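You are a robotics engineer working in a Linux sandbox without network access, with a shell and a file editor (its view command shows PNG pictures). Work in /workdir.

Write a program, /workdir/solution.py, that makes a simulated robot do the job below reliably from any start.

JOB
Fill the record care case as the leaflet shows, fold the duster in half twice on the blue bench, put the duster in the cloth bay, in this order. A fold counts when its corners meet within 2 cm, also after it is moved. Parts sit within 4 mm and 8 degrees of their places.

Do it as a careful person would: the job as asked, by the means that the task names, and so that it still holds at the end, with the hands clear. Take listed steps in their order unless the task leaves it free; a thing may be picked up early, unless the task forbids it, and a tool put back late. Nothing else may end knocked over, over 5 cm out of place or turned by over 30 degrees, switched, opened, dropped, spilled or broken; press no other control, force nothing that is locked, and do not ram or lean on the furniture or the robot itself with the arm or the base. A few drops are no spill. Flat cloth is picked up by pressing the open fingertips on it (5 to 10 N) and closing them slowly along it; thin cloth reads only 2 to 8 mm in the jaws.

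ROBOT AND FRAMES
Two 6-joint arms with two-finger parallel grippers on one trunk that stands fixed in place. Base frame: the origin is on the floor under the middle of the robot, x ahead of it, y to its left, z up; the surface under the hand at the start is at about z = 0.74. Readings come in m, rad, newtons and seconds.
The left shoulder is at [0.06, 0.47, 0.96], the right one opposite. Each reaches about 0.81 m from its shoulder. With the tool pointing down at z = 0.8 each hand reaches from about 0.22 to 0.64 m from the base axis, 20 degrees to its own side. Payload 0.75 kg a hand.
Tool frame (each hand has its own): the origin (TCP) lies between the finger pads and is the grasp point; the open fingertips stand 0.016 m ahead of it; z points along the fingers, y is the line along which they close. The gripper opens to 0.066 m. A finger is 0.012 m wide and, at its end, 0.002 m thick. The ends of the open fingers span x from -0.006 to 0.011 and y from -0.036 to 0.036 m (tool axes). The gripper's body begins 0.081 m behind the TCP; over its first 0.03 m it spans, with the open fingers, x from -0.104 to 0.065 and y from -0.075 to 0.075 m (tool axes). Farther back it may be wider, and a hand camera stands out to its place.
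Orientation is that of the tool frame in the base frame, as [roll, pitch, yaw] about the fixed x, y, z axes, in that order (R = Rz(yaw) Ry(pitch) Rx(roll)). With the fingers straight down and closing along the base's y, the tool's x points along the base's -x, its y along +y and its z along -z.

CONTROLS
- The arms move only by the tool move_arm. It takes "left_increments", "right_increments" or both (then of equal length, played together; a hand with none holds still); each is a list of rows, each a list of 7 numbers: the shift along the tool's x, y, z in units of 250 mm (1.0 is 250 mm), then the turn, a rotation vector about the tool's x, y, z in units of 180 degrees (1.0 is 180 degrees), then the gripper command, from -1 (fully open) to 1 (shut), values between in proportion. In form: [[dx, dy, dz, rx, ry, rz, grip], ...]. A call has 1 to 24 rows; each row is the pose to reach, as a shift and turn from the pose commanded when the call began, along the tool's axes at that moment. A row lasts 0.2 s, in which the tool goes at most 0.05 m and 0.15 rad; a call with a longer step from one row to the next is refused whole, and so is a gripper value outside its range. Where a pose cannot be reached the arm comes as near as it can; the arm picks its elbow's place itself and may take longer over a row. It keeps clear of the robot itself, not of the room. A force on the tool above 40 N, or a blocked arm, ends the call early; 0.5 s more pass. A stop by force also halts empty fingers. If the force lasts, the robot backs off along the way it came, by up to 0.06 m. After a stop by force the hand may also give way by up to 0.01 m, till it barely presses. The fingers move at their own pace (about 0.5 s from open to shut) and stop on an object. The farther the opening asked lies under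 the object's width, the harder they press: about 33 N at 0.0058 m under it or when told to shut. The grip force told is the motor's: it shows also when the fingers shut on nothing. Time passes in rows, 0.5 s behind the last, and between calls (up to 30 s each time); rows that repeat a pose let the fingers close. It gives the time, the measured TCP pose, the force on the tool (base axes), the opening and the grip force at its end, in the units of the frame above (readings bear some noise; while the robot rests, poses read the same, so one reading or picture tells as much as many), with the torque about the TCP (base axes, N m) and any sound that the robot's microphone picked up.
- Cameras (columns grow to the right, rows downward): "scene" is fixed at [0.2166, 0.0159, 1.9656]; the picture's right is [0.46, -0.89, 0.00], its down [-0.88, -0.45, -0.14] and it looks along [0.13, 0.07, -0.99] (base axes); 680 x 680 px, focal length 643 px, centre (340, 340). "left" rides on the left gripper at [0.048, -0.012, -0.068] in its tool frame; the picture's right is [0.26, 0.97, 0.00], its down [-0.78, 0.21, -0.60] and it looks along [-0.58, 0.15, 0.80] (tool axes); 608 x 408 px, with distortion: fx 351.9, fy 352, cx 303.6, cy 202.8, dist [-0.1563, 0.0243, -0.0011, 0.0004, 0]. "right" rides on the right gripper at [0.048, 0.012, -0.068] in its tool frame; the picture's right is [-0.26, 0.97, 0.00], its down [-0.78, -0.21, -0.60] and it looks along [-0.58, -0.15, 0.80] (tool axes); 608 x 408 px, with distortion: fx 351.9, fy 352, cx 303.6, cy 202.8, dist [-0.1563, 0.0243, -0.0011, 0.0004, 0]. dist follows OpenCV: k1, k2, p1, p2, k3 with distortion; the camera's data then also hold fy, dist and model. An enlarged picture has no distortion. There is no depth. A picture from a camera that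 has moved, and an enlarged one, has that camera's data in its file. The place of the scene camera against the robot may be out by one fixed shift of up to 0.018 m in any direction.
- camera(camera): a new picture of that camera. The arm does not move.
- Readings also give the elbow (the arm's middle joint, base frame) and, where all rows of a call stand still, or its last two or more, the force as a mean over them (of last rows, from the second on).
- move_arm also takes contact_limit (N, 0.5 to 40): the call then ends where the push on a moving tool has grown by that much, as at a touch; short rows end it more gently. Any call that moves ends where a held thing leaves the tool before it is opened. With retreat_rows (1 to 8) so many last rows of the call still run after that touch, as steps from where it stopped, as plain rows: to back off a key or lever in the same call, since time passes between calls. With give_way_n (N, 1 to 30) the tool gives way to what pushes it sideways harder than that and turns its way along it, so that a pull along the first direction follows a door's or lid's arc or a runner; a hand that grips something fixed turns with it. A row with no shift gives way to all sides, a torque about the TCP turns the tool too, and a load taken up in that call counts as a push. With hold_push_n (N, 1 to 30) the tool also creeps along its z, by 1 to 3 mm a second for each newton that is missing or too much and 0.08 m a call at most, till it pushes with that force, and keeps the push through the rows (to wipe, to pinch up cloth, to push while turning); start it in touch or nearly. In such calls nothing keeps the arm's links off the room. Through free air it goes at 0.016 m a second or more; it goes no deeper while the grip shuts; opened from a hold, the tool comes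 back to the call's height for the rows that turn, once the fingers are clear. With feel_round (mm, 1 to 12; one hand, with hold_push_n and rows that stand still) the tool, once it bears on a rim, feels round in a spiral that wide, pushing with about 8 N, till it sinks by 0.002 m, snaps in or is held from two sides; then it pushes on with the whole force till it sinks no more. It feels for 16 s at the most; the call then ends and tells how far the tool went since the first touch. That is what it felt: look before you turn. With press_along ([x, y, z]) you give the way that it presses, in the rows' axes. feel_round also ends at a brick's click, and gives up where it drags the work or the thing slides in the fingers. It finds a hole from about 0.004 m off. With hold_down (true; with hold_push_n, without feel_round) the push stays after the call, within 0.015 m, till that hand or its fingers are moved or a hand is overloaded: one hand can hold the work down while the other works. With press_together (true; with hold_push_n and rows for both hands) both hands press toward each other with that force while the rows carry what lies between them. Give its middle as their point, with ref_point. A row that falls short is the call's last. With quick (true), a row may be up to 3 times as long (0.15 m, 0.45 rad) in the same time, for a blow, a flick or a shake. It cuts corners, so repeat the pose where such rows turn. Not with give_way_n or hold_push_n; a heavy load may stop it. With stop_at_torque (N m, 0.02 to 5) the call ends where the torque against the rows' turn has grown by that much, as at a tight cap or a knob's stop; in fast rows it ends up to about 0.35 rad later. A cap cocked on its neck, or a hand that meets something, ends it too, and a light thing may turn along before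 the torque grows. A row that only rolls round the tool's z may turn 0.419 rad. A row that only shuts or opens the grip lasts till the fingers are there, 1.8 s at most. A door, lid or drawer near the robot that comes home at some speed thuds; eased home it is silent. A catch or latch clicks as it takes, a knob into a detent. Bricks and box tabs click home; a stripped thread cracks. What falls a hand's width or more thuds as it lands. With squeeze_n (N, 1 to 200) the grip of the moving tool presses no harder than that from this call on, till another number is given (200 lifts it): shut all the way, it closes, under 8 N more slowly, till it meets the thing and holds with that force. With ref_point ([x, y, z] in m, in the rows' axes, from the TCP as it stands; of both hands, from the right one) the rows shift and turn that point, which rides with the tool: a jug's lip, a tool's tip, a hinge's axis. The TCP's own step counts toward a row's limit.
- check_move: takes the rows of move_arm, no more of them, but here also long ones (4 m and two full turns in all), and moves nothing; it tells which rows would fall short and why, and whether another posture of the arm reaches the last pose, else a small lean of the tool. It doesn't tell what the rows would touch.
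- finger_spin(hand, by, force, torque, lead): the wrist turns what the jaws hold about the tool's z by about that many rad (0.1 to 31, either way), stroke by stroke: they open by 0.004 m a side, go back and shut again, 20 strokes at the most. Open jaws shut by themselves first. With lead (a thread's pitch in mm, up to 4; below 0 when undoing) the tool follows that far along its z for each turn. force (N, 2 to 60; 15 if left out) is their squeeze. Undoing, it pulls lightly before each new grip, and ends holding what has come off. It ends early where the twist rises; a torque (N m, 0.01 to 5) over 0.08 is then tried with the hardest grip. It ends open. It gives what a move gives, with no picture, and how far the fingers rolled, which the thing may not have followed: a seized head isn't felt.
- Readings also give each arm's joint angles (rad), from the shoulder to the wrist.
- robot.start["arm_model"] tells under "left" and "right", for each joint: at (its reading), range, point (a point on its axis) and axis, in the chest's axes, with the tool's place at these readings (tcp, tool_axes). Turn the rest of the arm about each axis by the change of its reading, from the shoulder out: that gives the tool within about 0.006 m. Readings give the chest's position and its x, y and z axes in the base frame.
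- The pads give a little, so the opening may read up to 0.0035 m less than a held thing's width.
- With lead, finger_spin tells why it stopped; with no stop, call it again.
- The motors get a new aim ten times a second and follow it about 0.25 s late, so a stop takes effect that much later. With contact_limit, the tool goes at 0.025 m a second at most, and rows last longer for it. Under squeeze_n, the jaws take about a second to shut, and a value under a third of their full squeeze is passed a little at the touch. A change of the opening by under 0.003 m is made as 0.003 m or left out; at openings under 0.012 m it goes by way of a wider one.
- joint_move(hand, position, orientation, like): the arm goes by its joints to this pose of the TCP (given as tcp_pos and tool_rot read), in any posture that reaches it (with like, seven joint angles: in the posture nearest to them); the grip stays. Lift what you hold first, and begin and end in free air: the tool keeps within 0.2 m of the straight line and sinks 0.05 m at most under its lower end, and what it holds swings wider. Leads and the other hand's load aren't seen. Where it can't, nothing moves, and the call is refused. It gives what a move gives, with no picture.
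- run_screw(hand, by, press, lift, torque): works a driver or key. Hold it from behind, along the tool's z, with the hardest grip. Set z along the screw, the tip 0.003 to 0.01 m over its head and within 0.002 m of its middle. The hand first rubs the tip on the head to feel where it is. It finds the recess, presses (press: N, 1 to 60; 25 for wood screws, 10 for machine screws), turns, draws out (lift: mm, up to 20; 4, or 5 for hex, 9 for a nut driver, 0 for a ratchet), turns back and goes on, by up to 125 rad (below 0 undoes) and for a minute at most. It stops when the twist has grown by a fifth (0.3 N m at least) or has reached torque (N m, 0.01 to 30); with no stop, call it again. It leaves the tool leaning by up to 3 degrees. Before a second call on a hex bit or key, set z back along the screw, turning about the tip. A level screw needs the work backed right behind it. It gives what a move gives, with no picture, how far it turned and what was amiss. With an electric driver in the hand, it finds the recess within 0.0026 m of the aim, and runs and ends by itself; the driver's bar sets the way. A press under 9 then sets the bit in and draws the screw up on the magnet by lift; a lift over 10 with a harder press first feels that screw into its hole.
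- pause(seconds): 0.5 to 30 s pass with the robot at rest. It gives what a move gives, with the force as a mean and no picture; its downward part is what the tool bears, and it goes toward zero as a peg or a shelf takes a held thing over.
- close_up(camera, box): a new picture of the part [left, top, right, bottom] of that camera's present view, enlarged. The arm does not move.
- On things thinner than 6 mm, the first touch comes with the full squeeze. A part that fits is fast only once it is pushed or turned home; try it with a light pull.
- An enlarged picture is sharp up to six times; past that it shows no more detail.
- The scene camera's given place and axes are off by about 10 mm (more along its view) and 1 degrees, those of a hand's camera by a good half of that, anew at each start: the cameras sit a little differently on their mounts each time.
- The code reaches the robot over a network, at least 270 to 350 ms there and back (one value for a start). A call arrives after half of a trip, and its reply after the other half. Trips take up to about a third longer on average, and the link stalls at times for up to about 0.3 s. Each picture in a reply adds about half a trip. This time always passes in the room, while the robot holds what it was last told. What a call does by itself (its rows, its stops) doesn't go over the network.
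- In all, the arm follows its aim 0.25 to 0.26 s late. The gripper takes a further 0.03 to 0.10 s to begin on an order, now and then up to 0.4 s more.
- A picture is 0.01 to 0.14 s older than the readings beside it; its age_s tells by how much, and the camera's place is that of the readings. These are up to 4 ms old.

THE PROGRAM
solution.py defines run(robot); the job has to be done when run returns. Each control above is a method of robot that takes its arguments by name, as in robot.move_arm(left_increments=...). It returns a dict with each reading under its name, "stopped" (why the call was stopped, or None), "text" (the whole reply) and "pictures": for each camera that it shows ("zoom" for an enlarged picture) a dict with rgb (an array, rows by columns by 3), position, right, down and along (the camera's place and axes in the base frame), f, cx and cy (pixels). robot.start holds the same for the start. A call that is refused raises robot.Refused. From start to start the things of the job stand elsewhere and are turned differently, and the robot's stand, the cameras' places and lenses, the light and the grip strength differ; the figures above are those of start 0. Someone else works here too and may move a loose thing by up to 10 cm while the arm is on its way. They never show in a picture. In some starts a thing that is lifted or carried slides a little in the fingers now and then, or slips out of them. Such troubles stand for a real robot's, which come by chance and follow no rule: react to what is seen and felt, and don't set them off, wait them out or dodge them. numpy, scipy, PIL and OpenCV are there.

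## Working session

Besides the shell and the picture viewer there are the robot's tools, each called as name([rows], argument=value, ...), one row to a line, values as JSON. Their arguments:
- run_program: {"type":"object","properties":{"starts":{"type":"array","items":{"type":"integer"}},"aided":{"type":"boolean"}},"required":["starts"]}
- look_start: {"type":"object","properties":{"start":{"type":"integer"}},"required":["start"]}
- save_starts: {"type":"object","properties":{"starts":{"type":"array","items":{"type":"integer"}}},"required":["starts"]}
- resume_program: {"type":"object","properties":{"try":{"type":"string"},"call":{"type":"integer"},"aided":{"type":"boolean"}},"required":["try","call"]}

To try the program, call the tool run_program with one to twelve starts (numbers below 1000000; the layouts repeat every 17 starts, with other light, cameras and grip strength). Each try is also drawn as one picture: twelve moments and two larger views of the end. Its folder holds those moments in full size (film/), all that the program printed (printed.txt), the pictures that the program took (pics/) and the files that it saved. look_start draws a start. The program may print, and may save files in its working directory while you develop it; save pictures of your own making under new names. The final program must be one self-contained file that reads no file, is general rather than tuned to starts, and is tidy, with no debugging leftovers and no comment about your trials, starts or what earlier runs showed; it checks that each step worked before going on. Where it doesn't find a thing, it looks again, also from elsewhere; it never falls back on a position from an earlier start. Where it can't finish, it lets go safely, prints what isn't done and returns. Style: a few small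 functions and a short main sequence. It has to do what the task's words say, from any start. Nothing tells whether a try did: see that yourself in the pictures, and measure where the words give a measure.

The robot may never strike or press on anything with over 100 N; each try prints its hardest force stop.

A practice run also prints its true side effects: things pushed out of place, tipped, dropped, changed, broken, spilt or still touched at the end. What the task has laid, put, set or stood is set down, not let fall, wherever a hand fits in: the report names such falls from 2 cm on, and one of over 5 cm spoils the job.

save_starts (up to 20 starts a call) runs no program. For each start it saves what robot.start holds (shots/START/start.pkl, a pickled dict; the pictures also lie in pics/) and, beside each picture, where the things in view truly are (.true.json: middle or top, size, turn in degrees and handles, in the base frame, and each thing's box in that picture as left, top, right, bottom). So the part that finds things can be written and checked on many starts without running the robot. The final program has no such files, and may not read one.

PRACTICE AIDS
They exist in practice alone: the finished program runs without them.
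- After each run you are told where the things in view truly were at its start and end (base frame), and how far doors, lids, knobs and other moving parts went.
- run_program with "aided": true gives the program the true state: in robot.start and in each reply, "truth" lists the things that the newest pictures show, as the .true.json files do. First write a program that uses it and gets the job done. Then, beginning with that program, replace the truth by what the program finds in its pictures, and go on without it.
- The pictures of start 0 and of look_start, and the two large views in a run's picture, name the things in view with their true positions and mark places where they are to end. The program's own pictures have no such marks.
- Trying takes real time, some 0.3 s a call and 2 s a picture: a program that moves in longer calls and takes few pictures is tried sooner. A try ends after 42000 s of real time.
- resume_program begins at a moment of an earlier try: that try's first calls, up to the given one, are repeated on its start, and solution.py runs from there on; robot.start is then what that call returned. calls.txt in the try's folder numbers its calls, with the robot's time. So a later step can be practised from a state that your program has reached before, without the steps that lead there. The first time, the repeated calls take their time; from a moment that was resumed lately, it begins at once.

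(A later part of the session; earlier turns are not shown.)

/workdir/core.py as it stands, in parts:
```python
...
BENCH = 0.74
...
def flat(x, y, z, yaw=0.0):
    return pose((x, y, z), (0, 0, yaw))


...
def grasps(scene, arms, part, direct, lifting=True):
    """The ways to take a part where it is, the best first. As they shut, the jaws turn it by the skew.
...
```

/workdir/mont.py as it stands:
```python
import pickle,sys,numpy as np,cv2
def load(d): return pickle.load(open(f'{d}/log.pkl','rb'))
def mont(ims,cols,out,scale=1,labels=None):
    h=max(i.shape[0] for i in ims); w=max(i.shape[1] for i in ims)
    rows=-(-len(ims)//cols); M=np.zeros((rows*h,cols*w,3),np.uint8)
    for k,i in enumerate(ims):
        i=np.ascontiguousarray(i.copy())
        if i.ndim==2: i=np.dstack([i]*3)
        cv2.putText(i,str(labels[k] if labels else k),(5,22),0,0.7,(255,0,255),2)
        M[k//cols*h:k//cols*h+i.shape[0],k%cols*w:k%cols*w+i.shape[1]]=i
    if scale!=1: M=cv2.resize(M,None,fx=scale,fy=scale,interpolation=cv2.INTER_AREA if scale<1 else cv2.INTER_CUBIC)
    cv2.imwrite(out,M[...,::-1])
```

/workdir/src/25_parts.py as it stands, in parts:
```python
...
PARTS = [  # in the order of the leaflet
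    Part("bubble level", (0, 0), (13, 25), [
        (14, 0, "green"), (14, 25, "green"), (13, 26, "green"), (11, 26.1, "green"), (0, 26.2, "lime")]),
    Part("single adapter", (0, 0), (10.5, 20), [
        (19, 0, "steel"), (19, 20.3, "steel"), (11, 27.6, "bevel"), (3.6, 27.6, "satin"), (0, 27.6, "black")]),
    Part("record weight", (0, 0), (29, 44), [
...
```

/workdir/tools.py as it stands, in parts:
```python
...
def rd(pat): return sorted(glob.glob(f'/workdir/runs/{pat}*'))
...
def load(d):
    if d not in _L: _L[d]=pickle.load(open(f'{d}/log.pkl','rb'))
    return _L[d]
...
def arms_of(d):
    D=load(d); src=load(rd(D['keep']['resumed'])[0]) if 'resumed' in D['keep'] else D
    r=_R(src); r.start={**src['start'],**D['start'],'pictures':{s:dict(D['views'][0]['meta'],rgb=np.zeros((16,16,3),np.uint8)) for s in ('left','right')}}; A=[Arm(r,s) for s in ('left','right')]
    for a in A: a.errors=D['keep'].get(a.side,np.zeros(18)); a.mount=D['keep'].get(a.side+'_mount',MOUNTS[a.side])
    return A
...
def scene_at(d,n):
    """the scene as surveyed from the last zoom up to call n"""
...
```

View /workdir/v/a.png

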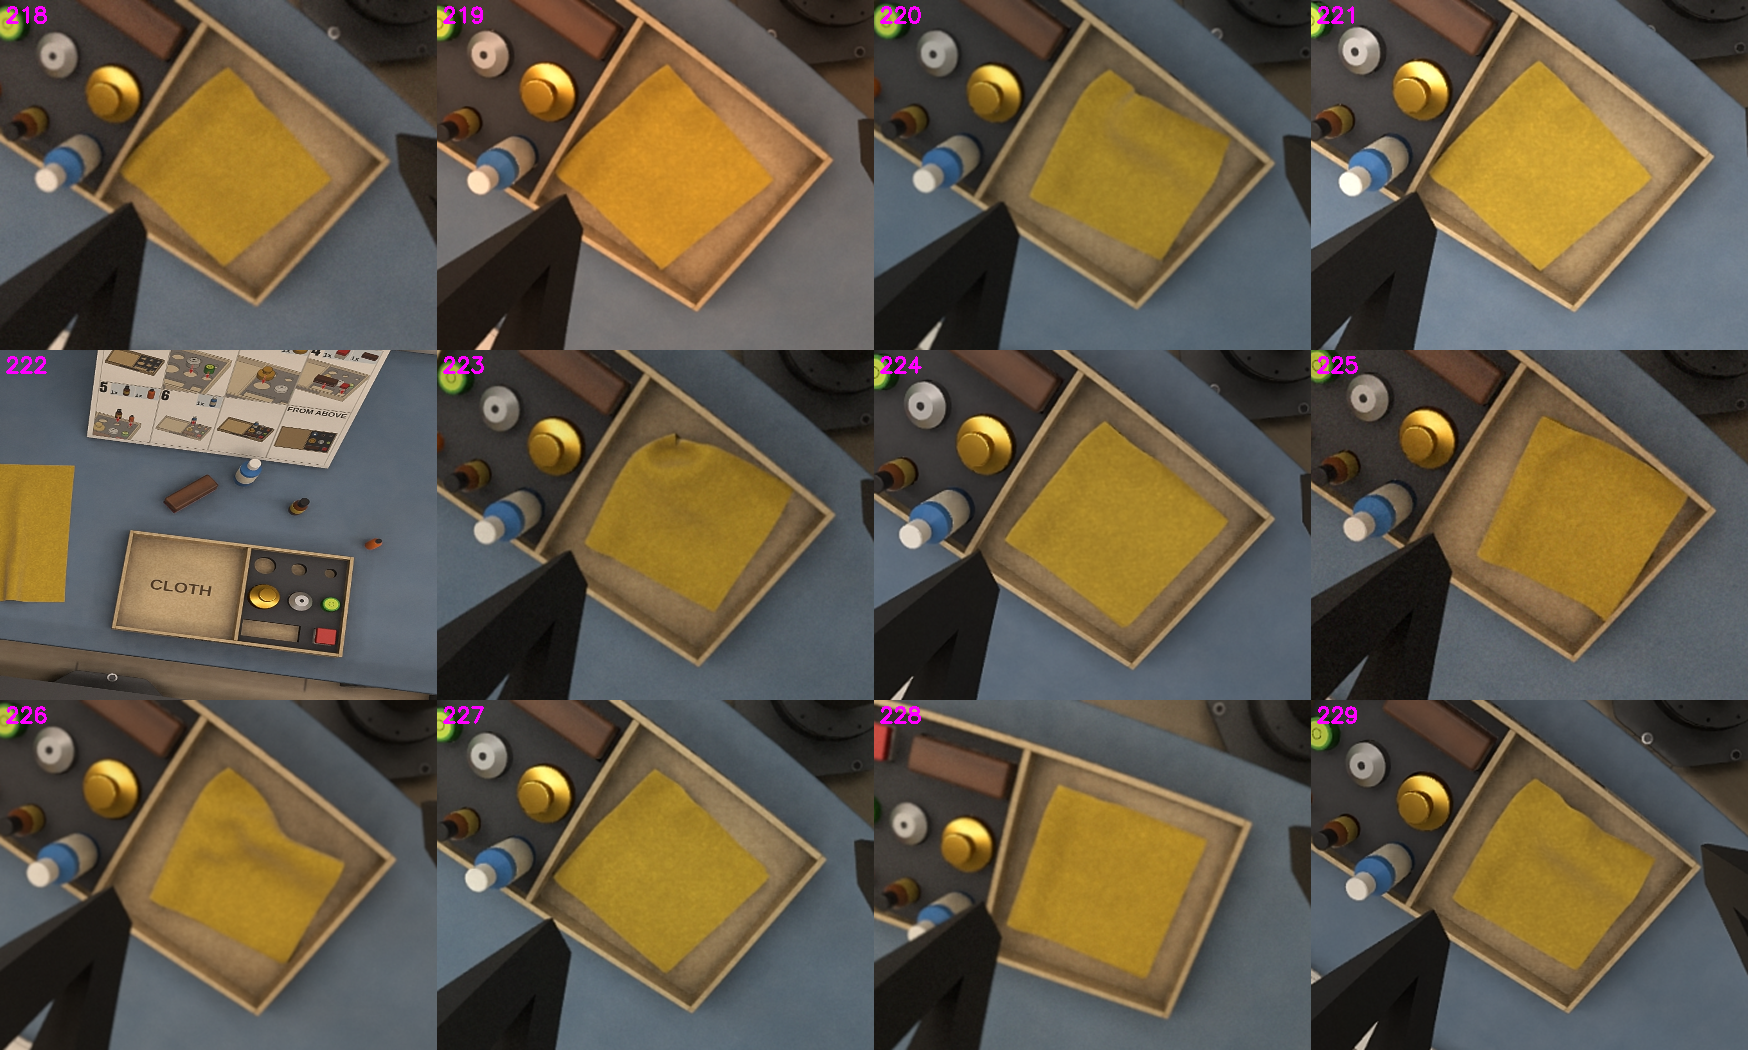

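```bash
cd /workdir && tail -32 runs/177_start225/calls.txt | cut -c1-150; ls runs/177_start225/pics | sort -n | tail -45 | tr '\n' ' '; cat co.py trc.py e76.py e76s.py
```

```text
415 1011.1 s move_arm
416 1011.3 s camera
417 1015.7 s move_arm
418 1016.7 s move_arm
419 1018.2 s move_arm
420 1019.1 s move_arm
421 1020.6 s move_arm
422 1022.1 s move_arm
423 1023.6 s move_arm
424 1025.0 s move_arm
425 1026.6 s move_arm
426 1028.2 s move_arm
427 1029.4 s move_arm
428 1030.3 s move_arm
429 1031.3 s move_arm
430 1033.5 s move_arm
431 1039.1 s move_arm
432 1043.9 s move_arm
433 1044.9 s move_arm
434 1050.6 s move_arm
435 1051.8 s move_arm
436 1054.6 s move_arm
437 1060.2 s move_arm
438 1062.6 s move_arm
439 1063.6 s joint_move
440 1063.9 s close_up
441 1069.8 s move_arm
442 1071.9 s move_arm
443 1072.2 s camera
444 1078.1 s move_arm
445 1080.3 s move_arm
446 1081.3 s joint_move
340_zoom.png 341_scene.json 341_scene.png 344_left.json 344_left.png 350_scene.json 350_scene.png 357_scene.json 357_scene.png 360_left.json 360_left.png 368_scene.json 368_scene.png 398_scene.json 398_scene.png 401_left.json 401_left.png 409_scene.json 409_scene.png 418_scene.json 418_scene.png 419_left.json 419_left.png 422_scene.json 422_scene.png 442_scene.json 442_scene.png 445_left.json 445_left.png 449_zoom.json 449_zoom.png 450_scene.json 450_scene.png 453_right.json 453_right.png 459_right.json 459_right.png 461_right.json 461_right.png 463_scene.json 463_scene.png 487_zoom.json 487_zoom.png 491_right.json 491_right.png 
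def peek(S,label,*arms):
    for a in arms: a.look()
    S.robot.camera(camera='scene'); note('PEEK',label,[(a.side[0],mm(a.opening).item(),round(a.force[2].item())) for a in arms],*tips(S,*arms),mi(apply(inv(S.case),truth_corners(S.robot,S))[:,:2]))
def cloth_only(robot):
    arms=[Arm(robot,'left'),Arm(robot,'right')]
    S=get_ready(robot,arms); KEEP['case']=S.case
    for a in arms: KEEP[a.side]=a.errors; KEEP[a.side+'_bench']=a.bench
    v=S.zoom(apply(S.case,(0.15,0,0)),0.38); S.find_leaflet(v); S.find_parts(v,PARTS)
    return S,arms
def main(robot):
    S,arms=cloth_only(robot)
    with suppress(Unfinished): fold_twice(S,arms)
run=harness(main)

# tracing wrappers for the cloth
def mm(v): return (np.asarray(v)*1000).round(1)
def mi(v): return str((np.asarray(v)*1000).round().astype(int).tolist()).replace(' ','')
def wrap(name,after=None,before=None,owner=None):
    f=getattr(owner,name) if owner else globals()[name]
    def g(*a,**k):
        if before: before(*a,**k)
        r=f(*a,**k)
        if after: after(r,*a,**k)
        return r
    if owner: setattr(owner,name,g)
    else: globals()[name]=g
def truth_corners(robot,S): return apply(room(robot,S),np.array(thing(robot,'duster')['own_corners']))
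def tcorners(S,label='',half=0.26,at=(0.02,0.26,0)):
    robot=S.robot; v=S.zoom(apply(S.case,at),half)
    if not robot.truth: return
    t=thing(robot,'duster'); c=truth_corners(robot,S); KEEP.setdefault('corners',{})[v.n]=c
    d=np.linalg.norm(c[:,None]-c,axis=-1)*1000
    note('TRUE',label,mi(apply(inv(S.case),c)),'d',d[np.triu_indices(4,1)].round().astype(int),'top',t['top_z']); return c
def variant(n):
    f='/workdir/cache/variant'; k=int(open(f).read()) if os.path.exists(f) else 0; open(f,'w').write(str(k+1)); note('VARIANT',k%n); return k%n
def packed(robot,pat,jump=True):
    S,L,R=resumed(robot,pat); S.places={p:S.pocket(p) for p in PARTS}; S.leaflet=None; S.duster=None
    if jump:
        L.jump(L.place(L.parking)); R.jump(R.place(R.parking)); S.find_leaflet(S.zoom(apply(S.case,(0.15,0,0)),0.38))
    return S,L,R
def _sd(r,S,a):
    extra=''
    if S.robot.truth:
        c=truth_corners(S.robot,S); d=np.linalg.norm(c[:,None,:2]-r[:,:2],axis=-1); extra='off '+mi(c[:,:2]-r[d.argmin(1),:2])
    note('see',a.side[0],mi(apply(inv(S.case),r)[:,:2]),'spans',mi(spans(r)),extra)
wrap('see_duster',_sd)
wrap('release',lambda r,S,arms: tcorners(S,'released'))
wrap('pinch',lambda r,S,t,*k,**o: note('pinched',[(a.side[0],mm(a.opening).item()) for a in t]))
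wrap('press',lambda r,S,t,o,p: note('pressed',[(a.side[0],mi(present_touch(a,0)[:3]-t[a][:3]),'roll',round(a.T[2,1],3),'lean',present_touch(a,0)[4].round(2).item(),a.force[2].round().item()) for a in t]))
wrap('slide',before=lambda S,t,g: note('slide',[mi(apply(inv(S.case),s[:3])) for s in t.values()],'->',mi(apply(inv(S.case),g[:3])),g[3].round(2)))
wrap('in_bay',lambda r,S,a: (tcorners(S,'END',0.16,(0,0.06,0)),note('IN_BAY',r)))
wrap('release',before=lambda S,arms: sys.exc_info()[1] and note('RETRY cloth',repr(sys.exc_info()[1])[:100],[a.opening for a in arms]))
def which(robot):
    """the run whose log holds the moment that is resumed"""
    import glob
    I=pickle.load(open('/workdir/cache/index.pkl','rb')); I.pop('done'); r=robot.start
    K=np.array([np.r_[k[0]/1000,k[1],k[2]] for k in I]); return list(I.values())[np.linalg.norm(K-np.r_[r['clock']/1000,r['left_tcp_pos'],r['right_tcp_pos']],axis=1).argmin()]
def tips(S,*arms): return [mi(apply(inv(S.case),present_touch(a,0)[:3])) for a in arms]
SC=[]
wrap('fold_twice',before=lambda S,arms: (SC.append(S),note('PACKED')))
wrap('duster_moved',lambda r,S: r and note('MOVED'))
wrap('give_up',before=lambda a: a.side=='left' and note(traceback.format_exc()))
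def _carry(r,routes,*a):
    S=SC and SC[-1]
    if S and S.robot.truth and len(routes)==2 and min(a.T[2,3] for a in routes)>BENCH+0.1:
        S.robot.camera(camera='scene'); note('LIFTED',*tips(S,*routes),mi(apply(inv(S.case),truth_corners(S.robot,S))))
wrap('carry',_carry)
wrap('corner_tip',lambda r,S,a,g,i: note('tip',mi(r-g)))
def _pj(r,S,t,*k,**o): [S.robot.close_up(camera=a.side,box=[200,0,500,225]) for a in t]
wrap('pinch',_pj)

def brief(S,label,*arms):
    S.robot.camera(camera='scene'); c=apply(inv(S.case),truth_corners(S.robot,S))[:,:2]
    for a in arms: a.look()
    note('PEEK',label,[(a.side[0],mm(a.opening).item(),round(a.force[2].item())) for a in arms],'far',mi(c[0]),mi(c[3]-c[0]),'near',mi(c[1]),mi(c[2]-c[1]),thing(S.robot,'duster')['top_z'])
N=[0]
def _sj(r,aims,o):
    if N[0]==1 and len(o)==2 and abs(o[0]-TWO_LAYERS[0].openings[0]+0.0165)<1e-6: brief(SC[-1],'held',*aims)
wrap('set_jaws',_sj)
def _ruck(S,t,o,p):
    N[0]+=1; TWO_LAYERS[1]=TWO_LAYERS[1]._replace(**VARIANTS[variant(len(VARIANTS))]); ruck(S,t,o,p); brief(S,'wave',*t)
def _pinch2(S,t,o,p): pinch_wave(S,t,o,p); brief(S,'shut',*t)
ONE_LAYER[0]=ONE_LAYER[0]._replace(action=pinch); TWO_LAYERS[:]=TWO_LAYERS[0]._replace(action=_ruck),TWO_LAYERS[1]._replace(action=_pinch2)
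VARIANTS=[{}]

def _f(r,*a):
    if N[0]: raise Unfinished('enough')
wrap('fold',_f)
```

```bash
cd /workdir && cat tools.py | head -60; sed -n 1,110p src/25_parts.py; ls *.py | tr '\n' ' '
```

```text
import pickle,glob,json,cv2,numpy as np,os
from mont import mont
from core import *
np.set_printoptions(precision=4,suppress=True,linewidth=200)
def rd(pat): return sorted(glob.glob(f'/workdir/runs/{pat}*'))
_L={}
def load(d):
    if d not in _L: _L[d]=pickle.load(open(f'{d}/log.pkl','rb'))
    return _L[d]
_M={}
def view(d,n):
    D=load(d); v=[v for v in D['views'] if v['n']==n][0]
    if d not in _M:
        fs=[f for f in sorted(glob.glob(f'{d}/pics/*.json')) if not f.endswith('true.json') and not os.path.basename(f).startswith('000')]
        fs.sort(key=lambda f:int(os.path.basename(f).split('_')[0])); _M[d]=[(f,json.load(open(f))) for f in fs]
    ns=[l['n'] for l in D['log'] if l['call'] in ('camera','close_up')]; f=_M[d][ns.index(n)-len(ns)][0]
    V=View(dict(v['meta'],rgb=cv2.imread(f[:-5]+'.png')[...,::-1].copy())); V.T=v['T']; V.n=n; V.file=f; V.bench=v.get('bench',V.bench)
    V.hidden=np.unpackbits(v['hidden'])[:V.hidden.size].reshape(V.hidden.shape); return V
def dots(im,px,col=(0,255,0),r=10):
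    for p in px: cv2.circle(im,tuple(np.clip(np.round(p*16),-1e5,1e5).astype(int).tolist()),r,col,-1,cv2.LINE_AA,4)
    return im
def overlay(v,edges,T,im=None,col=(0,255,0),r=10):
    im=np.ascontiguousarray(v.rgb.copy()) if im is None else im
    cs,_=cv2.findContours(v.hidden,0,1); cv2.drawContours(im,cs,-1,(255,0,0),1)
    return dots(im,edge_pixels(v,edges,T)[1],col,r)
class _R:
    def __init__(s,D): s.start=D['start']
def arms_of(d):
    D=load(d); src=load(rd(D['keep']['resumed'])[0]) if 'resumed' in D['keep'] else D
    r=_R(src); r.start={**src['start'],**D['start'],'pictures':{s:dict(D['views'][0]['meta'],rgb=np.zeros((16,16,3),np.uint8)) for s in ('left','right')}}; A=[Arm(r,s) for s in ('left','right')]
    for a in A: a.errors=D['keep'].get(a.side,np.zeros(18)); a.mount=D['keep'].get(a.side+'_mount',MOUNTS[a.side])
    return A
def skeleton(a,q):
    """told-frame points with radii"""
    T=a.shoulder@forward(q); up=a.shoulder@pose(turn=(0,0,q[0]))@pose(turn=(0,q[1]+CRANK,0))@pose((0,0,UPPER)); wr=apply(T,(0,0,-HAND))
    link=np.vstack([np.linspace(up[:3,3],wr,12),np.linspace(wr,apply(T,(0,0,-0.11)),5)])
    box=np.vstack([grid(np.linspace(-0.105,-0.04,4),np.linspace(-0.04,0.04,4),(-0.085,-0.13)),grid(np.linspace(-0.03,0.034,3),np.linspace(-0.075,0.075,7),(-0.065,-0.1)),grid([0.067],(-0.025,0.025),(-0.066,-0.1))])
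    return np.vstack([link,apply(T,box)]),np.r_[np.full(len(link),0.035),np.zeros(len(box))]
def apart(L,qL,R,qR):
    (a,ra),(b,rb)=skeleton(L,qL),skeleton(R,qR); return (np.linalg.norm(a[:,None]-b,axis=-1)-ra[:,None]-rb).min()

def scene_at(d,n):
    """the scene as surveyed from the last zoom up to call n"""
    D=load(d); S=Scene.__new__(Scene); S.case=D['keep']['case']; S.places={}; S.failed=[]; S.whole=view(d,D['views'][0]['n'])
    if 'places' in D['keep']:
        k=max(k for k in D['keep']['places'] if k<=n); S.case,pl=D['keep']['places'][k]; S.places={p:pl[p.name] for p in PARTS if p.name in pl}; V=view(d,k)
    else:
        V=view(d,[v['n'] for v in D['views'] if v['n']<=n and v['meta']['f']>700][-1]); S.leaflet=None; S.find_leaflet(V); S.find_parts(V,PARTS)
    S.find_leaflet(V); S.find_bare(V); return S,V

MOUNTS = {"left": pose((0.0476, -0.0125, -0.0677), (-0.5435, -0.4178, 1.2642)),
          "right": pose((0.0475, 0.0125, -0.0668), (-0.4484, -0.5820, 1.7592))}


# ---------------------------------------------------------------- the parts

PAINTS = {  # against the bench, in logarithms: red over green, blue over green, brightness
    "green": (-0.44, -0.75, -0.5), "lime": (0.06, -1.09, 0.3), "steel": (0.01, 0.0, -0.35), "bevel": (0.15, -0.15, 0.2),
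    "satin": (0.15, -0.15, 0.46), "black": (0.16, -0.15, -0.75), "gold": (0.41, -1.2, -0.3), "bronze": (0.24, -0.8, -0.7),
    "white": (0.16, -0.19, 0.25), "red": (1.08, -0.2, -0.26), "velvet": (0.5, -0.13, -0.67), "wood": (0.47, -0.37, -0.42),
    "amber": (0.55, -0.45, -0.69), "yellow": (0.31, -0.89, -0.3), "orange": (0.76, -0.74, -0.43), "blue": (-0.31, 0.22, -0.17),
    "paper": (0.2, -0.27, 0.6),
}


class Part:
    """A rectangle of half size core, grown by a radius that changes with height.

    The profile runs from the foot to the top as (radius, height, paint up to there), in mm like core.
    The fingers hold it between the two heights of band; load is its weight in newtons.
    """

    def __init__(self, name, core, band, profile, load=0.3):
        self.name, self.core, self.band, self.load = name, np.array(core) / 1000, np.array(band) / 1000, load
        steps = np.array([(0, 0)] + [p[:2] for p in profile]) / 1000
        self.radii, self.heights = steps[:, 0], steps[:, 1] + 1e-7 * np.arange(len(steps))
        self.height, self.round = self.heights[-1], not self.core.any()
        self.long = core[0] > core[1]
        self.middle = np.array([0, 0, self.height / 2])
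        self.symmetry = 24 if self.round else 4 if core[0] == core[1] else 2
        self.width = 2 * (self.core[1] + self.radius(self.band[1] - 0.003))
        self.size = np.hypot(*self.core) + self.radii.max()
        rings, paints = [steps[0]], []
        for start, end, (_, _, paint) in zip(steps, steps[1:], profile):
            count = int(np.linalg.norm(end - start) / 0.003) + 1
            rings += list(np.linspace(start, end, count + 1)[1:])
            paints += [paint] * count
        turns = (np.arange(48 if self.round else 16) + 0.5) * np.pi / (24 if self.round else 8)
        slants = np.c_[np.cos(turns), np.sin(turns)]
        sides, across = outline(self.core, 0, 0.003)
        points, normals = np.vstack([sides, np.sign(slants) * self.core]), np.vstack([across, slants])
        order = np.argsort(np.arctan2(*(points + 0.001 * normals).T[::-1]))
        points, normals = points[order], normals[order]
        self.mesh = np.array([lift(points + r * (normals if r >= 0 else points / self.core[1]), z) for r, z in rings])
        self.paints = np.array(paints)

    def sunk(self):
        """What shows of it in its pocket."""
        shown, first = copy(self), np.argmax(self.mesh[:, 0, 2] >= DEPTH)
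        shown.mesh, shown.paints = self.mesh[first:], self.paints[first:]
        return shown

    def radius(self, z):
        return np.interp(z, self.heights, self.radii)

    def distance(self, points):
        """About how far points lie outside of it."""
        z = points[..., 2]
        radius = self.radius(np.clip(z, 0.001, self.height - 0.001))
        return np.maximum(outside(self.core, radius, points), np.maximum(-z, z - self.height))

    def unhidden(self, points, eye):
        rays = points[:, None] + unit(eye - points)[:, None] * np.geomspace(0.0012, 0.08, 14)[:, None]
        inside = (outside(self.core, self.radius(rays[..., 2]), rays) < -0.0003) & (rays[..., 2] < self.height - 0.0003)
        return ~(inside & (rays[..., 2] > 0)).any(1)

    def faces(self, eye):
        """For each face of the mesh, the area that it shows to the eye; below zero where it faces away."""
        beside = np.roll(self.mesh, -1, 1)
        normals = np.cross(beside[1:] - self.mesh[:-1], self.mesh[1:] - beside[:-1]) / 2
        return (unit(eye - self.mesh[:-1]) * normals).sum(-1)

    def edges(self, eye):
        """Its outline and the borders between its paints, as far as the eye sees them."""
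        mesh, front = self.mesh, self.faces(eye) > -1e-10
        level = (front[1:] != front[:-1]) | (front[1:] & (self.paints[1:] != self.paints[:-1])[:, None])
        upright = front != np.roll(front, 1, 1)
        start = np.vstack([mesh[1:-1][level], mesh[:-1][upright]])
        end = np.vstack([np.roll(mesh, -1, 1)[1:-1][level], mesh[1:][upright]])
        seen = self.unhidden((start + end) / 2, eye) & (np.linalg.norm(end - start, axis=1) > 0.0005)
        return (start + end)[seen] / 2, unit(end - start)[seen]

    def spots(self, eye, count):
        """Points spread evenly over what the eye sees of it, and their paints."""
        middles = ((self.mesh[:-1] + np.roll(self.mesh, -1, 1)[1:]) / 2).reshape(-1, 3)
        area = np.cumsum(np.maximum(self.faces(eye).ravel(), 0) * self.unhidden(middles, eye))
        chosen = np.searchsorted(area, (np.arange(count) + 0.5) / count * area[-1])
        return middles[chosen], self.paints[chosen // self.mesh.shape[1]]

    def halo(self, eye):
        """Points that the eye sees just beside it."""
        turns, points = np.linspace(0, 2 * np.pi, 16, endpoint=False), self.mesh.reshape(-1, 3)
        aside = np.c_[np.cos(turns), np.sin(turns)] @ np.linalg.svd([eye - self.middle])[2][1:]
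        return points[(points @ aside.T).argmax(0)] + 0.004 * aside

    def stances(self, upright):
        """The ways it can stand, or else lie or lean, on a level surface, with its middle over the origin."""
        tips = [(0, 0, 0)] if upright else [(tip, 0, 0) for tip in (np.pi / 2, 0.55, 1.1, 2, np.pi)] + [(0, 0.4, 0)] * self.long
        for tip in tips:
            T = pose(turn=tip) @ pose(-self.middle)
            T = raised(T, -apply(T, self.mesh)[..., 2].min())
            span = 2 * np.pi if abs(T[2, 2]) < 0.99 else 2 * np.pi / self.symmetry
            yield from (flat(0, 0, 0, yaw) @ T for yaw in np.arange(0, span, np.pi / 12))


PARTS = [  # in the order of the leaflet
    Part("bubble level", (0, 0), (13, 25), [
        (14, 0, "green"), (14, 25, "green"), (13, 26, "green"), (11, 26.1, "green"), (0, 26.2, "lime")]),
    Part("single adapter", (0, 0), (10.5, 20), [
        (19, 0, "steel"), (19, 20.3, "steel"), (11, 27.6, "bevel"), (3.6, 27.6, "satin"), (0, 27.6, "black")]),
    Part("record weight", (0, 0), (29, 44), [
        (24.9, 0, "bronze"), (24.9, 20.4, "bronze"), (23.6, 21.6, "gold"), (11, 24.2, "gold"), (11, 35.3, "gold"),
co.py cor.py core.py dev.py e41.py e44.py e58.py e60.py e61.py e62.py e63.py e64.py e65.py e66.py e67.py e68.py e69.py e70.py e71.py e72.py e73.py e74.py e75.py e76.py e76s.py e77.py e80.py e81.py e82.py ed.py endp.py f3.py f4.py fin.py idx.py la.py lp.py mont.py ov.py pj.py pk.py show.py solution.py t10.py t40.py t41.py t42.py t43.py t44.py t45.py t46.py t47.py t48.py t49.py t50.py t51.py t52.py t53.py t54.py t55.py t60.py t61.py t62.py t63.py t64.py t65.py t66.py t70.py t71.py t72.py t80.py t81.py t82.py t83.py tools.py tr.py trc.py tv.py tw.py wr.py 
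```

```bash
cd /workdir && cat src/30_arm.py; sed -n 1,117p src/10_geometry.py | grep -A6 "^def tool\|^def about\|^def blend"
```

```text
# ---------------------------------------------------------------- the arms

UPPER, FORE, HAND, CRANK = np.hypot(0.05955, 0.3), 0.3, 0.1997, np.arctan2(0.05955, 0.3)
OPEN = 0.066
SAFE = BENCH + 0.16
GIVE = np.array([0, 3.7, 3, 6, 10, 0]) / 1000  # of the joints, in rad for a newton metre
ERROR_SIGMA = np.repeat([0.015, 0.05, 0.02, 0.02, 0.004, 0.007], 3)


def forward(q):
    """Tool pose from the shoulder for six joint angles."""
    upper = pose(turn=(0, 0, q[0])) @ pose(turn=(0, q[1] + CRANK, 0)) @ pose((0, 0, UPPER), (0, q[2] - CRANK, 0))
    return upper @ pose((0, 0, FORE), (0, 0, q[3])) @ pose(turn=(0, q[4], 0)) @ pose((0, 0, HAND), (0, 0, q[5]))


def backward(T):
    """Joint angles for a tool pose from the shoulder; the elbow stays a little bent where it is out of reach."""
    wrist = T[:3, 3] - HAND * T[:3, 2]
    bend = np.arccos(np.clip((wrist @ wrist - UPPER ** 2 - FORE ** 2) / (2 * UPPER * FORE), -1, 0.96))
    waist = np.arctan2(wrist[1], wrist[0])
    lean = np.arctan2(np.hypot(*wrist[:2]), wrist[2]) - np.arctan2(FORE * np.sin(bend), UPPER + FORE * np.cos(bend))
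    M = (pose(turn=(0, 0, waist)) @ pose(turn=(0, lean + bend, 0))).T @ T
    return np.array([waist, lean - CRANK, bend + CRANK, np.arctan2(M[1, 2], M[0, 2]),
                     np.arccos(np.clip(M[2, 2], -1, 1)), np.arctan2(M[2, 1], -M[2, 0])])


def moments(q, load):
    """Torque on the shoulder from the arm and its load, and on the elbow and the wrist from the load alone."""
    elbow = UPPER * np.sin(q[1] + CRANK)
    wrist, reach = elbow + FORE * np.sin(q[1] + q[2]), np.hypot(*forward(q)[:2, 3])
    return np.array([0, 8 * elbow + 7.9 * wrist + (3.4 + load) * reach, load * (reach - elbow), 0, load * (reach - wrist), 0])


def friction_lead(q, direction, load):
    """How far the joints' aim has to lie from q to hold them there (direction 0) or to move them on (+-1)."""
    torque = moments(q, load)
    band = (3, 12.5, 7.5, 1.5, 4.5, 2.5) + torque * (0, 1.2, 0.5, 0, 2, 0)
    return band * direction / 1000 - GIVE * torque - (0, 0, 0.005, 0, 0, 0)


def sweep(start, end, pace=1.0):
    """A path on which all joints turn evenly."""
    count = int(np.abs((end - start) / (0.07, 0.1, 0.13, 0.12, 0.12, 0.12)).max() / pace) + 1
    return [start + (end - start) * (k + 1) / count for k in range(count)]


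def finger_corners(opening, side):
    """Corners of the wedge that holds one finger, in the tool frame."""
    tip = grid((-0.006, 0.011), (0, 0.003), (0.016,))
    root = grid((-0.031, 0.035), (0, 0.032), (-0.052,))
    return (np.vstack([tip, root]) + (0, opening / 2, 0)) * (1, side, 1)


class Arm:
    """One arm, moved and read in the room frame."""

    def __init__(self, robot, side):
        self.robot, self.side = robot, side
        self.shoulder = pose(np.add(robot.start["arm_model"][side]["point"][1], robot.start["chest position"]))
        self.errors = np.zeros(18)  # joint offsets, then shift and turn of the arm's foot and of its camera
        self.trim = np.zeros(6)  # what the joints need on top of their lead, as learnt at the present spot
        self.bench = None  # the bench's colour in its camera
        self.grip, self.load = OPEN, 0.0
        self.read(robot.start)
        self.aim, self.parking = self.told, self.q
        self.mount = inv(self.told) @ View(robot.start["pictures"][side]).told  # its camera in the tool frame, as told

    def read(self, reply):
        turn = Rotation.from_euler("xyz", reply[self.side + "_tool_rot"]).as_rotvec()
        self.told = pose(reply[self.side + "_tcp_pos"], turn)
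        self.opening = reply[self.side + "_opening"]
        self.force = np.array(reply[self.side + "_force"])

    @property
    def q(self):
        return backward(inv(self.shoulder) @ self.told)

    @property
    def T(self):
        return self.place(self.q)

    @property
    def foot(self):
        """The shoulder's place in the room frame."""
        return self.shoulder @ pose(self.errors[6:9], self.errors[9:12])

    def place(self, q):
        return self.foot @ forward(q + self.errors[:6])

    def joints(self, T):
        return backward(inv(self.foot) @ T) - self.errors[:6]

    def reaches(self, T):
        q = self.joints(T)
        return abs(q[0]) < 1.5 and -0.6 < q[1] < 1.19 and 0.55 < q[2] < 2.65 and abs(q[3]) < 1.7 and 0.3 < q[4] < 2.1 and abs(q[5]) < 2.9

    def eye(self, told):
        """True pose of the hand camera from the pose told with a picture."""
        q = backward(inv(self.shoulder) @ told @ inv(self.mount))
        return self.place(q) @ pose(self.errors[12:15], self.errors[15:]) @ self.mount

    def look(self):
        view = View(self.robot.camera(camera=self.side)["pictures"][self.side])
        self.told = view.told @ inv(self.mount)
        view.T, view.bench = self.eye(view.told), view.bench if self.bench is None else self.bench
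        for side in (-1, 1):
            corners = finger_corners(self.opening, side)
            share = np.linspace(0, 1, 8)[:, None, None, None]
            points = (corners[:4, None] * (1 - share) + corners[None, 4:] * share).reshape(-1, 3)
            pixels = view.project(apply(self.T, points)).astype(np.int32)
            cv2.fillConvexPoly(view.hidden, cv2.convexHull(pixels), 1)
        return view

    def jump(self, T):
        """Go through free air by the robot's own planning, which also sets the aim anew."""
        self.aim = self.shoulder @ forward(self.joints(T))
        angles = Rotation.from_matrix(self.aim[:3, :3]).as_euler("xyz")
        check([self], self.robot.joint_move(hand=self.side, position=self.aim[:3, 3].tolist(), orientation=angles.tolist()))

    def row(self, aim):
        return [*(twist(inv(self.aim) @ aim) / np.repeat([0.25, np.pi], 3)).tolist(), float(1 - 2 * self.grip / OPEN)]

    def lead(self, q, direction):
        return q + friction_lead(q, direction, self.load) + self.trim

    def leads(self, path, rest):
        """Joint aims that lead each joint along a path against its friction; at rest the lead is taken off."""
        steps = np.diff([self.q] + path, axis=0)
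        steps += 0.3 * (path[-1] - self.q) * (len(path) < 9)
        aims = [self.lead(q, np.clip(step / 0.0008, -1, 1)) for q, step in zip(path, steps)]
        return aims + [aims[-1]] * 2 + [self.lead(path[-1], 0)] if rest else aims

    def follow(self, path, rest=True):
        play({self: self.leads(path, rest)})

    def line(self, start, goal, step):
        gap = twist(inv(start) @ goal)
        count = int(max(np.linalg.norm(gap[:3]) / step, np.linalg.norm(gap[3:]) / 0.11)) + 1
        return [self.joints(blend(start, goal, (k + 1) / count)) for k in range(count)]

    def move(self, *goals, step=0.03, rest=True):
        """Go straight from pose to pose."""
        self.follow([q for leg in zip((self.T, *goals), goals) for q in self.line(*leg, step)], rest)

    def lower(self, start, goal, step=0.002):
        """Come from start to goal in one steady move, as small corrections stick and jump; gives what it is off."""
        self.follow(self.line(self.T, start, 0.008) + self.line(start, goal, step))
        return (self.T - goal)[:3, 3]

    def settle(self, start, goal, tolerance, tries=3):
        """Come down like that through free air, learning the joints' friction, till it ends near enough."""
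        for _ in range(tries):
            off = self.lower(start, goal, 0.003)
            self.trim = self.trim + np.clip(0.6 * (self.joints(goal) - self.q), -0.006, 0.006)
            if np.linalg.norm(off * (1, 1, 0.6)) < tolerance:
                return

    def swing(self, goal):
        """Go to a pose high above the bench by turning all joints evenly."""
        self.follow(sweep(self.q, self.joints(goal)))

    def swing_aside(self):
        self.swing(self.place(self.parking))
        self.jump(self.place(self.parking))

    def stay(self, grips, **options):
        """Keep the aim while the jaws go through these openings."""
        self.grip = grips[-1]
        rows = [[0.0] * 6 + [float(1 - 2 * grip / OPEN)] for grip in grips]
        check([self], self.robot.move_arm(**{self.side + "_increments": rows}, **options))


def check(arms, reply):
    """Take the readings of a call. One that ended early leaves the arms resting where they got to."""
    for arm in arms:
        arm.read(reply)
    if reply["stopped"] or "out of reach" in reply["text"]:
        for arm in arms:
            arm.aim = arm.shoulder @ forward(arm.lead(arm.q, 0))
        raise Retry(reply["stopped"] or "out of reach")


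def play(aims):
    """Play each arm's list of joint aims as rows, all in step."""
    rows = {arm: [arm.aim] for arm in aims}
    for angles in zip(*aims.values()):
        legs = {arm: (rows[arm][-1], arm.shoulder @ forward(q)) for arm, q in zip(aims, angles)}
        steps = np.array([twist(inv(start) @ end) for start, end in legs.values()]).reshape(-1, 2, 3)
        count = int((np.linalg.norm(steps, axis=-1) / (0.047, 0.14)).max()) + 1
        for arm, leg in legs.items():
            rows[arm] += [blend(*leg, (k + 1) / count) for k in range(count)]
    for first in range(1, max(map(len, rows.values()), default=0), 24):
        batch = {arm: poses[first:first + 24] for arm, poses in rows.items()}
        check(batch, arm.robot.move_arm(**{arm.side + "_increments": [arm.row(T) for T in batch[arm]] for arm in batch}))
        for arm in batch:
            arm.aim = batch[arm][-1]


def parkings(arm, eye):
    """Joint angles that keep the hand close by the robot's side, those first that hide least of the bench from this eye."""
    out, shoulder = np.sign(arm.shoulder[1, 3]), arm.shoulder[:3, 3]
    rays = unit(lift(grid(np.arange(0.28, 0.72, 0.02), np.arange(-0.55, 0.45, 0.02)), BENCH) - eye)

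    def hiding(q):
        T = arm.place(q)
        elbow = shoulder + apply(pose(turn=(0, 0, q[0])) @ pose(turn=(0, q[1] + CRANK, 0)), (0, 0, UPPER))
        joints = [shoulder, elbow, apply(T, (0, 0, -HAND)), T[:3, 3]]
        links = np.linspace(joints[:-1], joints[1:], 8).reshape(-1, 3)
        return np.mean(np.linalg.norm(np.cross(rays[:, None], links - eye), axis=-1).min(1) < 0.055) + 0.02 * abs(q[0])

    return sorted([arm.joints(tool(shoulder + (ahead, 0.2 * out, 0.04), 0)) for ahead in np.linspace(0.2, -0.3, 5)], key=hiding)


def viewpoints(arm, case, count):
    """Poses from which the hand camera sees the case, as unlike in their joint angles as can be."""
    mount, options = arm.mount[:3, 3], []
    middle, sight = apply(case, (0, -0.07, FOAM)), unit(np.array([-0.42, mount[1], 0.9]))
    for yaw, tilt, roll in product(np.radians(np.arange(-120, 121, 10)), np.arange(-0.45, 0.7, 0.18), (-0.35, 0, 0.35)):
        turned = tool((0, 0, 0), yaw, tilt) @ pose(turn=roll * sight)
        for distance in np.arange(0.22, 0.8, 0.06):
            T = pose(middle - apply(turned, mount + distance * sight)) @ turned
            if 0.25 < T[0, 3] < middle[0] + 0.1 and SAFE < T[2, 3] < SAFE + 0.2 and arm.reaches(T) and arm.joints(T)[4] < 1.9:
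                options.append((distance + 0.1 * abs(tilt + 0.2), T))
    if len(options) < count:
        raise Unfinished("the %s hand has no view of the case" % arm.side)
    options.sort(key=lambda option: option[0])
    poses = [T for cost, T in options if cost < options[0][0] + 0.18]
    angles, chosen = np.array([arm.joints(T) for T in poses]) * (2, 3, 2, 1.5, 1.5, 0.6), [0]
    while len(chosen) < count:
        chosen.append(np.linalg.norm(angles[:, None] - angles[chosen], axis=-1).min(1).argmax())
    order = [chosen.pop(0)]
    while chosen:
        order.append(chosen.pop(np.linalg.norm(angles[chosen] - angles[order[-1]], axis=1).argmin()))
    return [poses[k] for k in order]


def solve_errors(arm, case, sightings):
    """Set the arm's errors to those that best explain how its camera saw the case."""
    def misfit(errors):
        arm.errors = errors
        gaps = [root @ twist(inv(arm.eye(told) @ seen) @ case) for told, seen, root in sightings]
        return np.r_[np.ravel(gaps), errors / ERROR_SIGMA]

    arm.errors = least_squares(misfit, arm.errors, loss="soft_l1", f_scale=3, x_scale=ERROR_SIGMA, max_nfev=12).x


def sight_case(view, guess):
    """The case as the camera sees it, with the weight of that sighting; None if it is not found."""
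    seen, share, information = fit_case(view, guess)
    if share < 0.7:
        return None
    spread = np.linalg.inv(information + np.eye(6)) + np.diag(np.repeat([1.5e-4, 4e-4], 3) ** 2)
    return view.told, inv(view.T) @ seen, np.linalg.cholesky(np.linalg.inv(spread)).T


def calibrate(arm, case, count=8):
    """Find the arm's errors from pictures of the case."""
    views, sightings, mounts = [], [], []
    for T in viewpoints(arm, case, count):
        with suppress(Retry):
            arm.swing(T)
        told = arm.told
        views.append(arm.look())
        mounts.append(twist(inv(told) @ views[-1].told))
        guess = case if len(sightings) > 2 else match_case(views[-1], case[:2, 3], 0.09, heading(case) + np.arange(-0.2, 0.21, 0.05))
        sightings += filter(None, [sight_case(views[-1], guess)])
        if sightings:
            solve_errors(arm, case, sightings)
    arm.mount = pose(*np.median(mounts, axis=0).reshape(2, 3))
    for view in views:
        view.T = arm.eye(view.told)
    sightings = list(filter(None, [sight_case(view, case) for view in views]))
    if len(sightings) < 5:
        raise Unfinished("the %s hand's camera did not find the case" % arm.side)
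    solve_errors(arm, case, sightings)
    arm.bench = np.median([view.bench for view in views], axis=0)
def about(point, turn):
    return pose(point, turn) @ pose(-point)


def inv(T):
    U = np.eye(4)
    U[:3, :3] = T[:3, :3].T
--
def blend(A, B, share):
    step = share * twist(inv(A) @ B)
    return A @ pose(step[:3], step[3:])


def tool(point, yaw, tilt=0.0):
    """Tool pose with the fingers down, leaning by tilt toward the heading yaw; they close across it."""
    return pose(point, (0, 0, yaw)) @ pose(turn=(0, np.pi - tilt, 0))


def unit(v):
    return v / (np.linalg.norm(v, axis=-1, keepdims=True) + 1e-12)
```

```bash
cd /workdir && sed -n 110,130p src/25_parts.py && cat > t85.py <<'E'
# reach map of single parts
import sys
from tools import *
from multiprocessing import Pool
d=rd('169_start209')[0]; A=arms_of(d); S,V=scene_at(d,10**6 if 0 else min(load(d)['keep']['places']))
part=[p for p in PARTS if sys.argv[1] in p.name][0]
yaws=np.radians(np.arange(-150,-29,15)) if part.long else np.radians(np.arange(0,90,15)) if not part.round else [0]
def one(a):
    x,y=a; s=copy(S); s.leaflet=None; out=''
    for yaw in yaws:
        s.places={part:flat(x,y,BENCH,yaw)}; g=grasps(s,A,part,False,False); out+='.' if g else 'X'
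    return out
xs=np.arange(0.74,0.53,-0.03); ys=np.arange(*map(float,sys.argv[2:5]))
with Pool(os.cpu_count()) as P: R=P.map(one,[(x,y) for x in xs for y in ys])
w=max(len(yaws),5); print('    ',' '.join(('%.2f'%y).ljust(w) for y in ys))
for i,x in enumerate(xs): print('%.2f'%x,' '.join(r.ljust(w) for r in R[i*len(ys):(i+1)*len(ys)]))
E
nproc; export OMP_NUM_THREADS=1; time python3 t85.py "record brush" 0.15 -0.16 -0.04; python3 t85.py pod -0.1 -0.5 -0.05; python3 t85.py weight 0.1 -0.2 -0.04;  python3 t85.py wash 0.1 -0.3 -0.04; python3 t85.py adapter 0.1 -0.3 -0.04
```

```text
        (24.9, 0, "bronze"), (24.9, 20.4, "bronze"), (23.6, 21.6, "gold"), (11, 24.2, "gold"), (11, 35.3, "gold"),
        (13.2, 35.3, "gold"), (14, 36.1, "gold"), (14, 42.8, "gold"), (12.8, 44, "gold"), (0, 44, "gold")], load=4.6),
    Part("spare stylus pod", (13.5, 13.5), (13, 30), [
        (0.7, 0, "white"), (1.5, 0.8, "white"), (1.5, 19.8, "white"), (1.2, 20.6, "red"), (1.2, 30.9, "red"),
        (0.3, 31.8, "red"), (-13, 31.8, "red")]),
    Part("record brush", (42, 12), (13, 26), [
        (3.4, 0, "velvet"), (4.2, 0.8, "velvet"), (4.2, 5.5, "velvet"), (3, 7.5, "velvet"), (4, 10.3, "wood"),
        (4, 25.6, "wood"), (2.9, 28.5, "wood"), (0, 29.6, "wood"), (-11.5, 29.6, "wood")]),
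    Part("stylus fluid bottle", (0, 0), (18, 36), [
        (12, 0, "amber"), (12, 15.4, "amber"), (12, 34, "yellow"), (12, 36.1, "amber"), (7.9, 44.8, "amber"),
        (7.9, 61.1, "black"), (7.1, 61.9, "black"), (0, 61.9, "black")]),
    Part("stylus brush", (0, 0), (13, 30), [
        (9, 0, "orange"), (9, 29.6, "orange"), (6, 35.6, "orange"), (5, 35.6, "orange"), (5, 41.7, "black"),
        (4.3, 42.4, "black"), (0, 42.4, "black")]),
    Part("wash bottle", (0, 0), (42, 65), [
        (17, 0, "blue"), (17, 18.7, "blue"), (17, 55.7, "white"), (17, 65.3, "blue"), (9.5, 74.5, "blue"),
        (8.5, 79.4, "blue"), (9.6, 79.4, "white"), (9.6, 94.8, "white"), (8.6, 95.8, "white"), (0, 95.8, "white")]),
]


def resemblance(view, part, T, shifts=np.zeros((1, 3))):
2Traceback (most recent call last):
  File "/workdir/t85.py", line 5, in <module>
    d=rd('169_start209')[0]; A=arms_of(d); S,V=scene_at(d,10**6 if 0 else min(load(d)['keep']['places']))
                                               ~~~~~~~~^^^^^^^^^^^^^^^^^^^^^^^^^^^^^^^^^^^^^^^^^^^^^^^^^^
  File "/workdir/tools.py", line 44, in scene_at
    D=load(d); S=Scene.__new__(Scene); S.case=D['keep']['case']; S.places={}; S.failed=[]; S.whole=view(d,D['views'][0]['n'])
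                                                                                                   ~~~~^^^^^^^^^^^^^^^^^^^^^^
  File "/workdir/tools.py", line 16, in view
    ns=[l['n'] for l in D['log'] if l['call'] in ('camera','close_up')]; f=_M[d][ns.index(n)-len(ns)][0]
                                                                                 ~~~~~~~~^^^
ValueError: 0 is not in list

real	0m0.397s
user	0m0.344s
sys	0m0.036s
Traceback (most recent call last):
  File "/workdir/t85.py", line 5, in <module>
    d=rd('169_start209')[0]; A=arms_of(d); S,V=scene_at(d,10**6 if 0 else min(load(d)['keep']['places']))
                                               ~~~~~~~~^^^^^^^^^^^^^^^^^^^^^^^^^^^^^^^^^^^^^^^^^^^^^^^^^^
  File "/workdir/tools.py", line 44, in scene_at
    D=load(d); S=Scene.__new__(Scene); S.case=D['keep']['case']; S.places={}; S.failed=[]; S.whole=view(d,D['views'][0]['n'])
                                                                                                   ~~~~^^^^^^^^^^^^^^^^^^^^^^
  File "/workdir/tools.py", line 16, in view
    ns=[l['n'] for l in D['log'] if l['call'] in ('camera','close_up')]; f=_M[d][ns.index(n)-len(ns)][0]
                                                                                 ~~~~~~~~^^^
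ValueError: 0 is not in list
Traceback (most recent call last):
  File "/workdir/t85.py", line 5, in <module>
    d=rd('169_start209')[0]; A=arms_of(d); S,V=scene_at(d,10**6 if 0 else min(load(d)['keep']['places']))
                                               ~~~~~~~~^^^^^^^^^^^^^^^^^^^^^^^^^^^^^^^^^^^^^^^^^^^^^^^^^^
  File "/workdir/tools.py", line 44, in scene_at
    D=load(d); S=Scene.__new__(Scene); S.case=D['keep']['case']; S.places={}; S.failed=[]; S.whole=view(d,D['views'][0]['n'])
                                                                                                   ~~~~^^^^^^^^^^^^^^^^^^^^^^
  File "/workdir/tools.py", line 16, in view
    ns=[l['n'] for l in D['log'] if l['call'] in ('camera','close_up')]; f=_M[d][ns.index(n)-len(ns)][0]
                                                                                 ~~~~~~~~^^^
ValueError: 0 is not in list
Traceback (most recent call last):
  File "/workdir/t85.py", line 5, in <module>
    d=rd('169_start209')[0]; A=arms_of(d); S,V=scene_at(d,10**6 if 0 else min(load(d)['keep']['places']))
                                               ~~~~~~~~^^^^^^^^^^^^^^^^^^^^^^^^^^^^^^^^^^^^^^^^^^^^^^^^^^
  File "/workdir/tools.py", line 44, in scene_at
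    D=load(d); S=Scene.__new__(Scene); S.case=D['keep']['case']; S.places={}; S.failed=[]; S.whole=view(d,D['views'][0]['n'])
                                                                                                   ~~~~^^^^^^^^^^^^^^^^^^^^^^
  File "/workdir/tools.py", line 16, in view
    ns=[l['n'] for l in D['log'] if l['call'] in ('camera','close_up')]; f=_M[d][ns.index(n)-len(ns)][0]
                                                                                 ~~~~~~~~^^^
ValueError: 0 is not in list
Traceback (most recent call last):
  File "/workdir/t85.py", line 5, in <module>
    d=rd('169_start209')[0]; A=arms_of(d); S,V=scene_at(d,10**6 if 0 else min(load(d)['keep']['places']))
                                               ~~~~~~~~^^^^^^^^^^^^^^^^^^^^^^^^^^^^^^^^^^^^^^^^^^^^^^^^^^
  File "/workdir/tools.py", line 44, in scene_at
    D=load(d); S=Scene.__new__(Scene); S.case=D['keep']['case']; S.places={}; S.failed=[]; S.whole=view(d,D['views'][0]['n'])
                                                                                                   ~~~~^^^^^^^^^^^^^^^^^^^^^^
  File "/workdir/tools.py", line 16, in view
    ns=[l['n'] for l in D['log'] if l['call'] in ('camera','close_up')]; f=_M[d][ns.index(n)-len(ns)][0]
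                                                                                 ~~~~~~~~^^^
ValueError: 0 is not in list
```

```bash
cd /workdir && sed -i "s/S.whole=view(d,D\['views'\]\[0\]\['n'\])/S.whole=view(d,[v['n'] for v in D['views'] if v['n']][0])/" tools.py && export OMP_NUM_THREADS=1; time python3 t85.py "record brush" 0.15 -0.16 -0.04 2>&1 | tail -9 && python3 t85.py pod -0.1 -0.5 -0.05 2>&1 | tail -9; python3 t85.py weight 0.1 -0.2 -0.04 2>&1 | tail -9;  python3 t85.py wash 0.1 -0.3 -0.04 2>&1 | tail -9; python3 t85.py adapter 0.1 -0.3 -0.04 2>&1 | tail -9
```

```text
     0.15      0.11      0.07      0.03      -0.01     -0.05     -0.09     -0.13    
0.74 XXXXXXX.. XXXXXXXXX XXXXXXXXX XXXXXXXXX XXXXXXXXX XXXXXXXXX XXXXXXXXX XXXXXXXXX
0.71 XXXXX.... XXXXXX... XXXXXXXXX XXXXXXXXX XXXXXXXXX XXXXXXXXX XXXXXXXXX ...XXXXXX
0.68 .XXXX.... XXXXX.... XXXXX.... XXXXXXXXX XXXXXXXXX ..XXXXXXX ....XXXXX ....XXXXX
0.65 .XXX..... .XXX..... XXXX..... XXXXX.... XXXXXXXXX ....XXXXX .....XXXX .....XXX.
0.62 ..X...... .XX...... .XXX..... XXXX..... ....X.... .....XXXX .....XXX. ......X..
0.59 ......... ..X...... .XX...... ......... ......... ......... ......XX. .........
0.56 ......... ......... ......... ......... ......... ......XX. ......... .........
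     -0.10  -0.15  -0.20  -0.25  -0.30  -0.35  -0.40  -0.45 
0.74 XXXXXX XXXXXX XXXXXX ...... ...... ...... ...... ......
0.71 XXXXXX XXXXXX ...... ...... ...... ...... ...... ......
0.68 X....X ...... ...... ...... ...... ...... ...... ......
0.65 ...... ...... ...... ...... ...... ...... ...... ......
0.62 ...... ...... ...... ...... ...... ...... ...... ......
0.59 ...... ...... ...... ...... ...... ...... ...... ......
0.56 ...... ...... ...... ...... ...... ...... ...... ......
     0.10  0.06  0.02  -0.02 -0.06 -0.10 -0.14 -0.18
0.74 X     X     X     X     X     X     X     X    
0.71 X     X     X     X     X     X     .     .    
0.68 .     X     X     X     X     .     .     .    
0.65 .     .     X     X     .     .     .     .    
0.62 .     .     .     .     .     .     .     .    
0.59 .     .     .     .     .     .     .     .    
0.56 .     .     .     .     .     .     .     .    
     0.10  0.06  0.02  -0.02 -0.06 -0.10 -0.14 -0.18 -0.22 -0.26
0.74 X     X     X     X     X     X     X     X     .     .    
0.71 X     X     X     X     X     X     .     .     .     .    
0.68 .     .     X     X     X     .     .     .     .     .    
0.65 .     .     .     X     .     .     .     .     .     .    
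0.62 .     .     .     .     .     .     .     .     .     .    
0.59 .     .     .     .     .     .     .     .     .     .    
0.56 .     .     .     .     .     .     .     .     .     .    
     0.10  0.06  0.02  -0.02 -0.06 -0.10 -0.14 -0.18 -0.22 -0.26
0.74 X     X     X     X     X     X     X     X     X     .    
0.71 X     X     X     X     X     X     X     .     .     .    
0.68 .     X     X     X     X     .     .     .     .     .    
0.65 .     .     X     X     .     .     .     .     .     .    
0.62 .     .     .     X     .     .     .     .     .     .    
0.59 .     .     .     .     .     .     .     .     .     .    
0.56 .     .     .     .     .     .     .     .     .     .    
real	0m43.267s
user	1m23.964s
sys	0m0.053s
```

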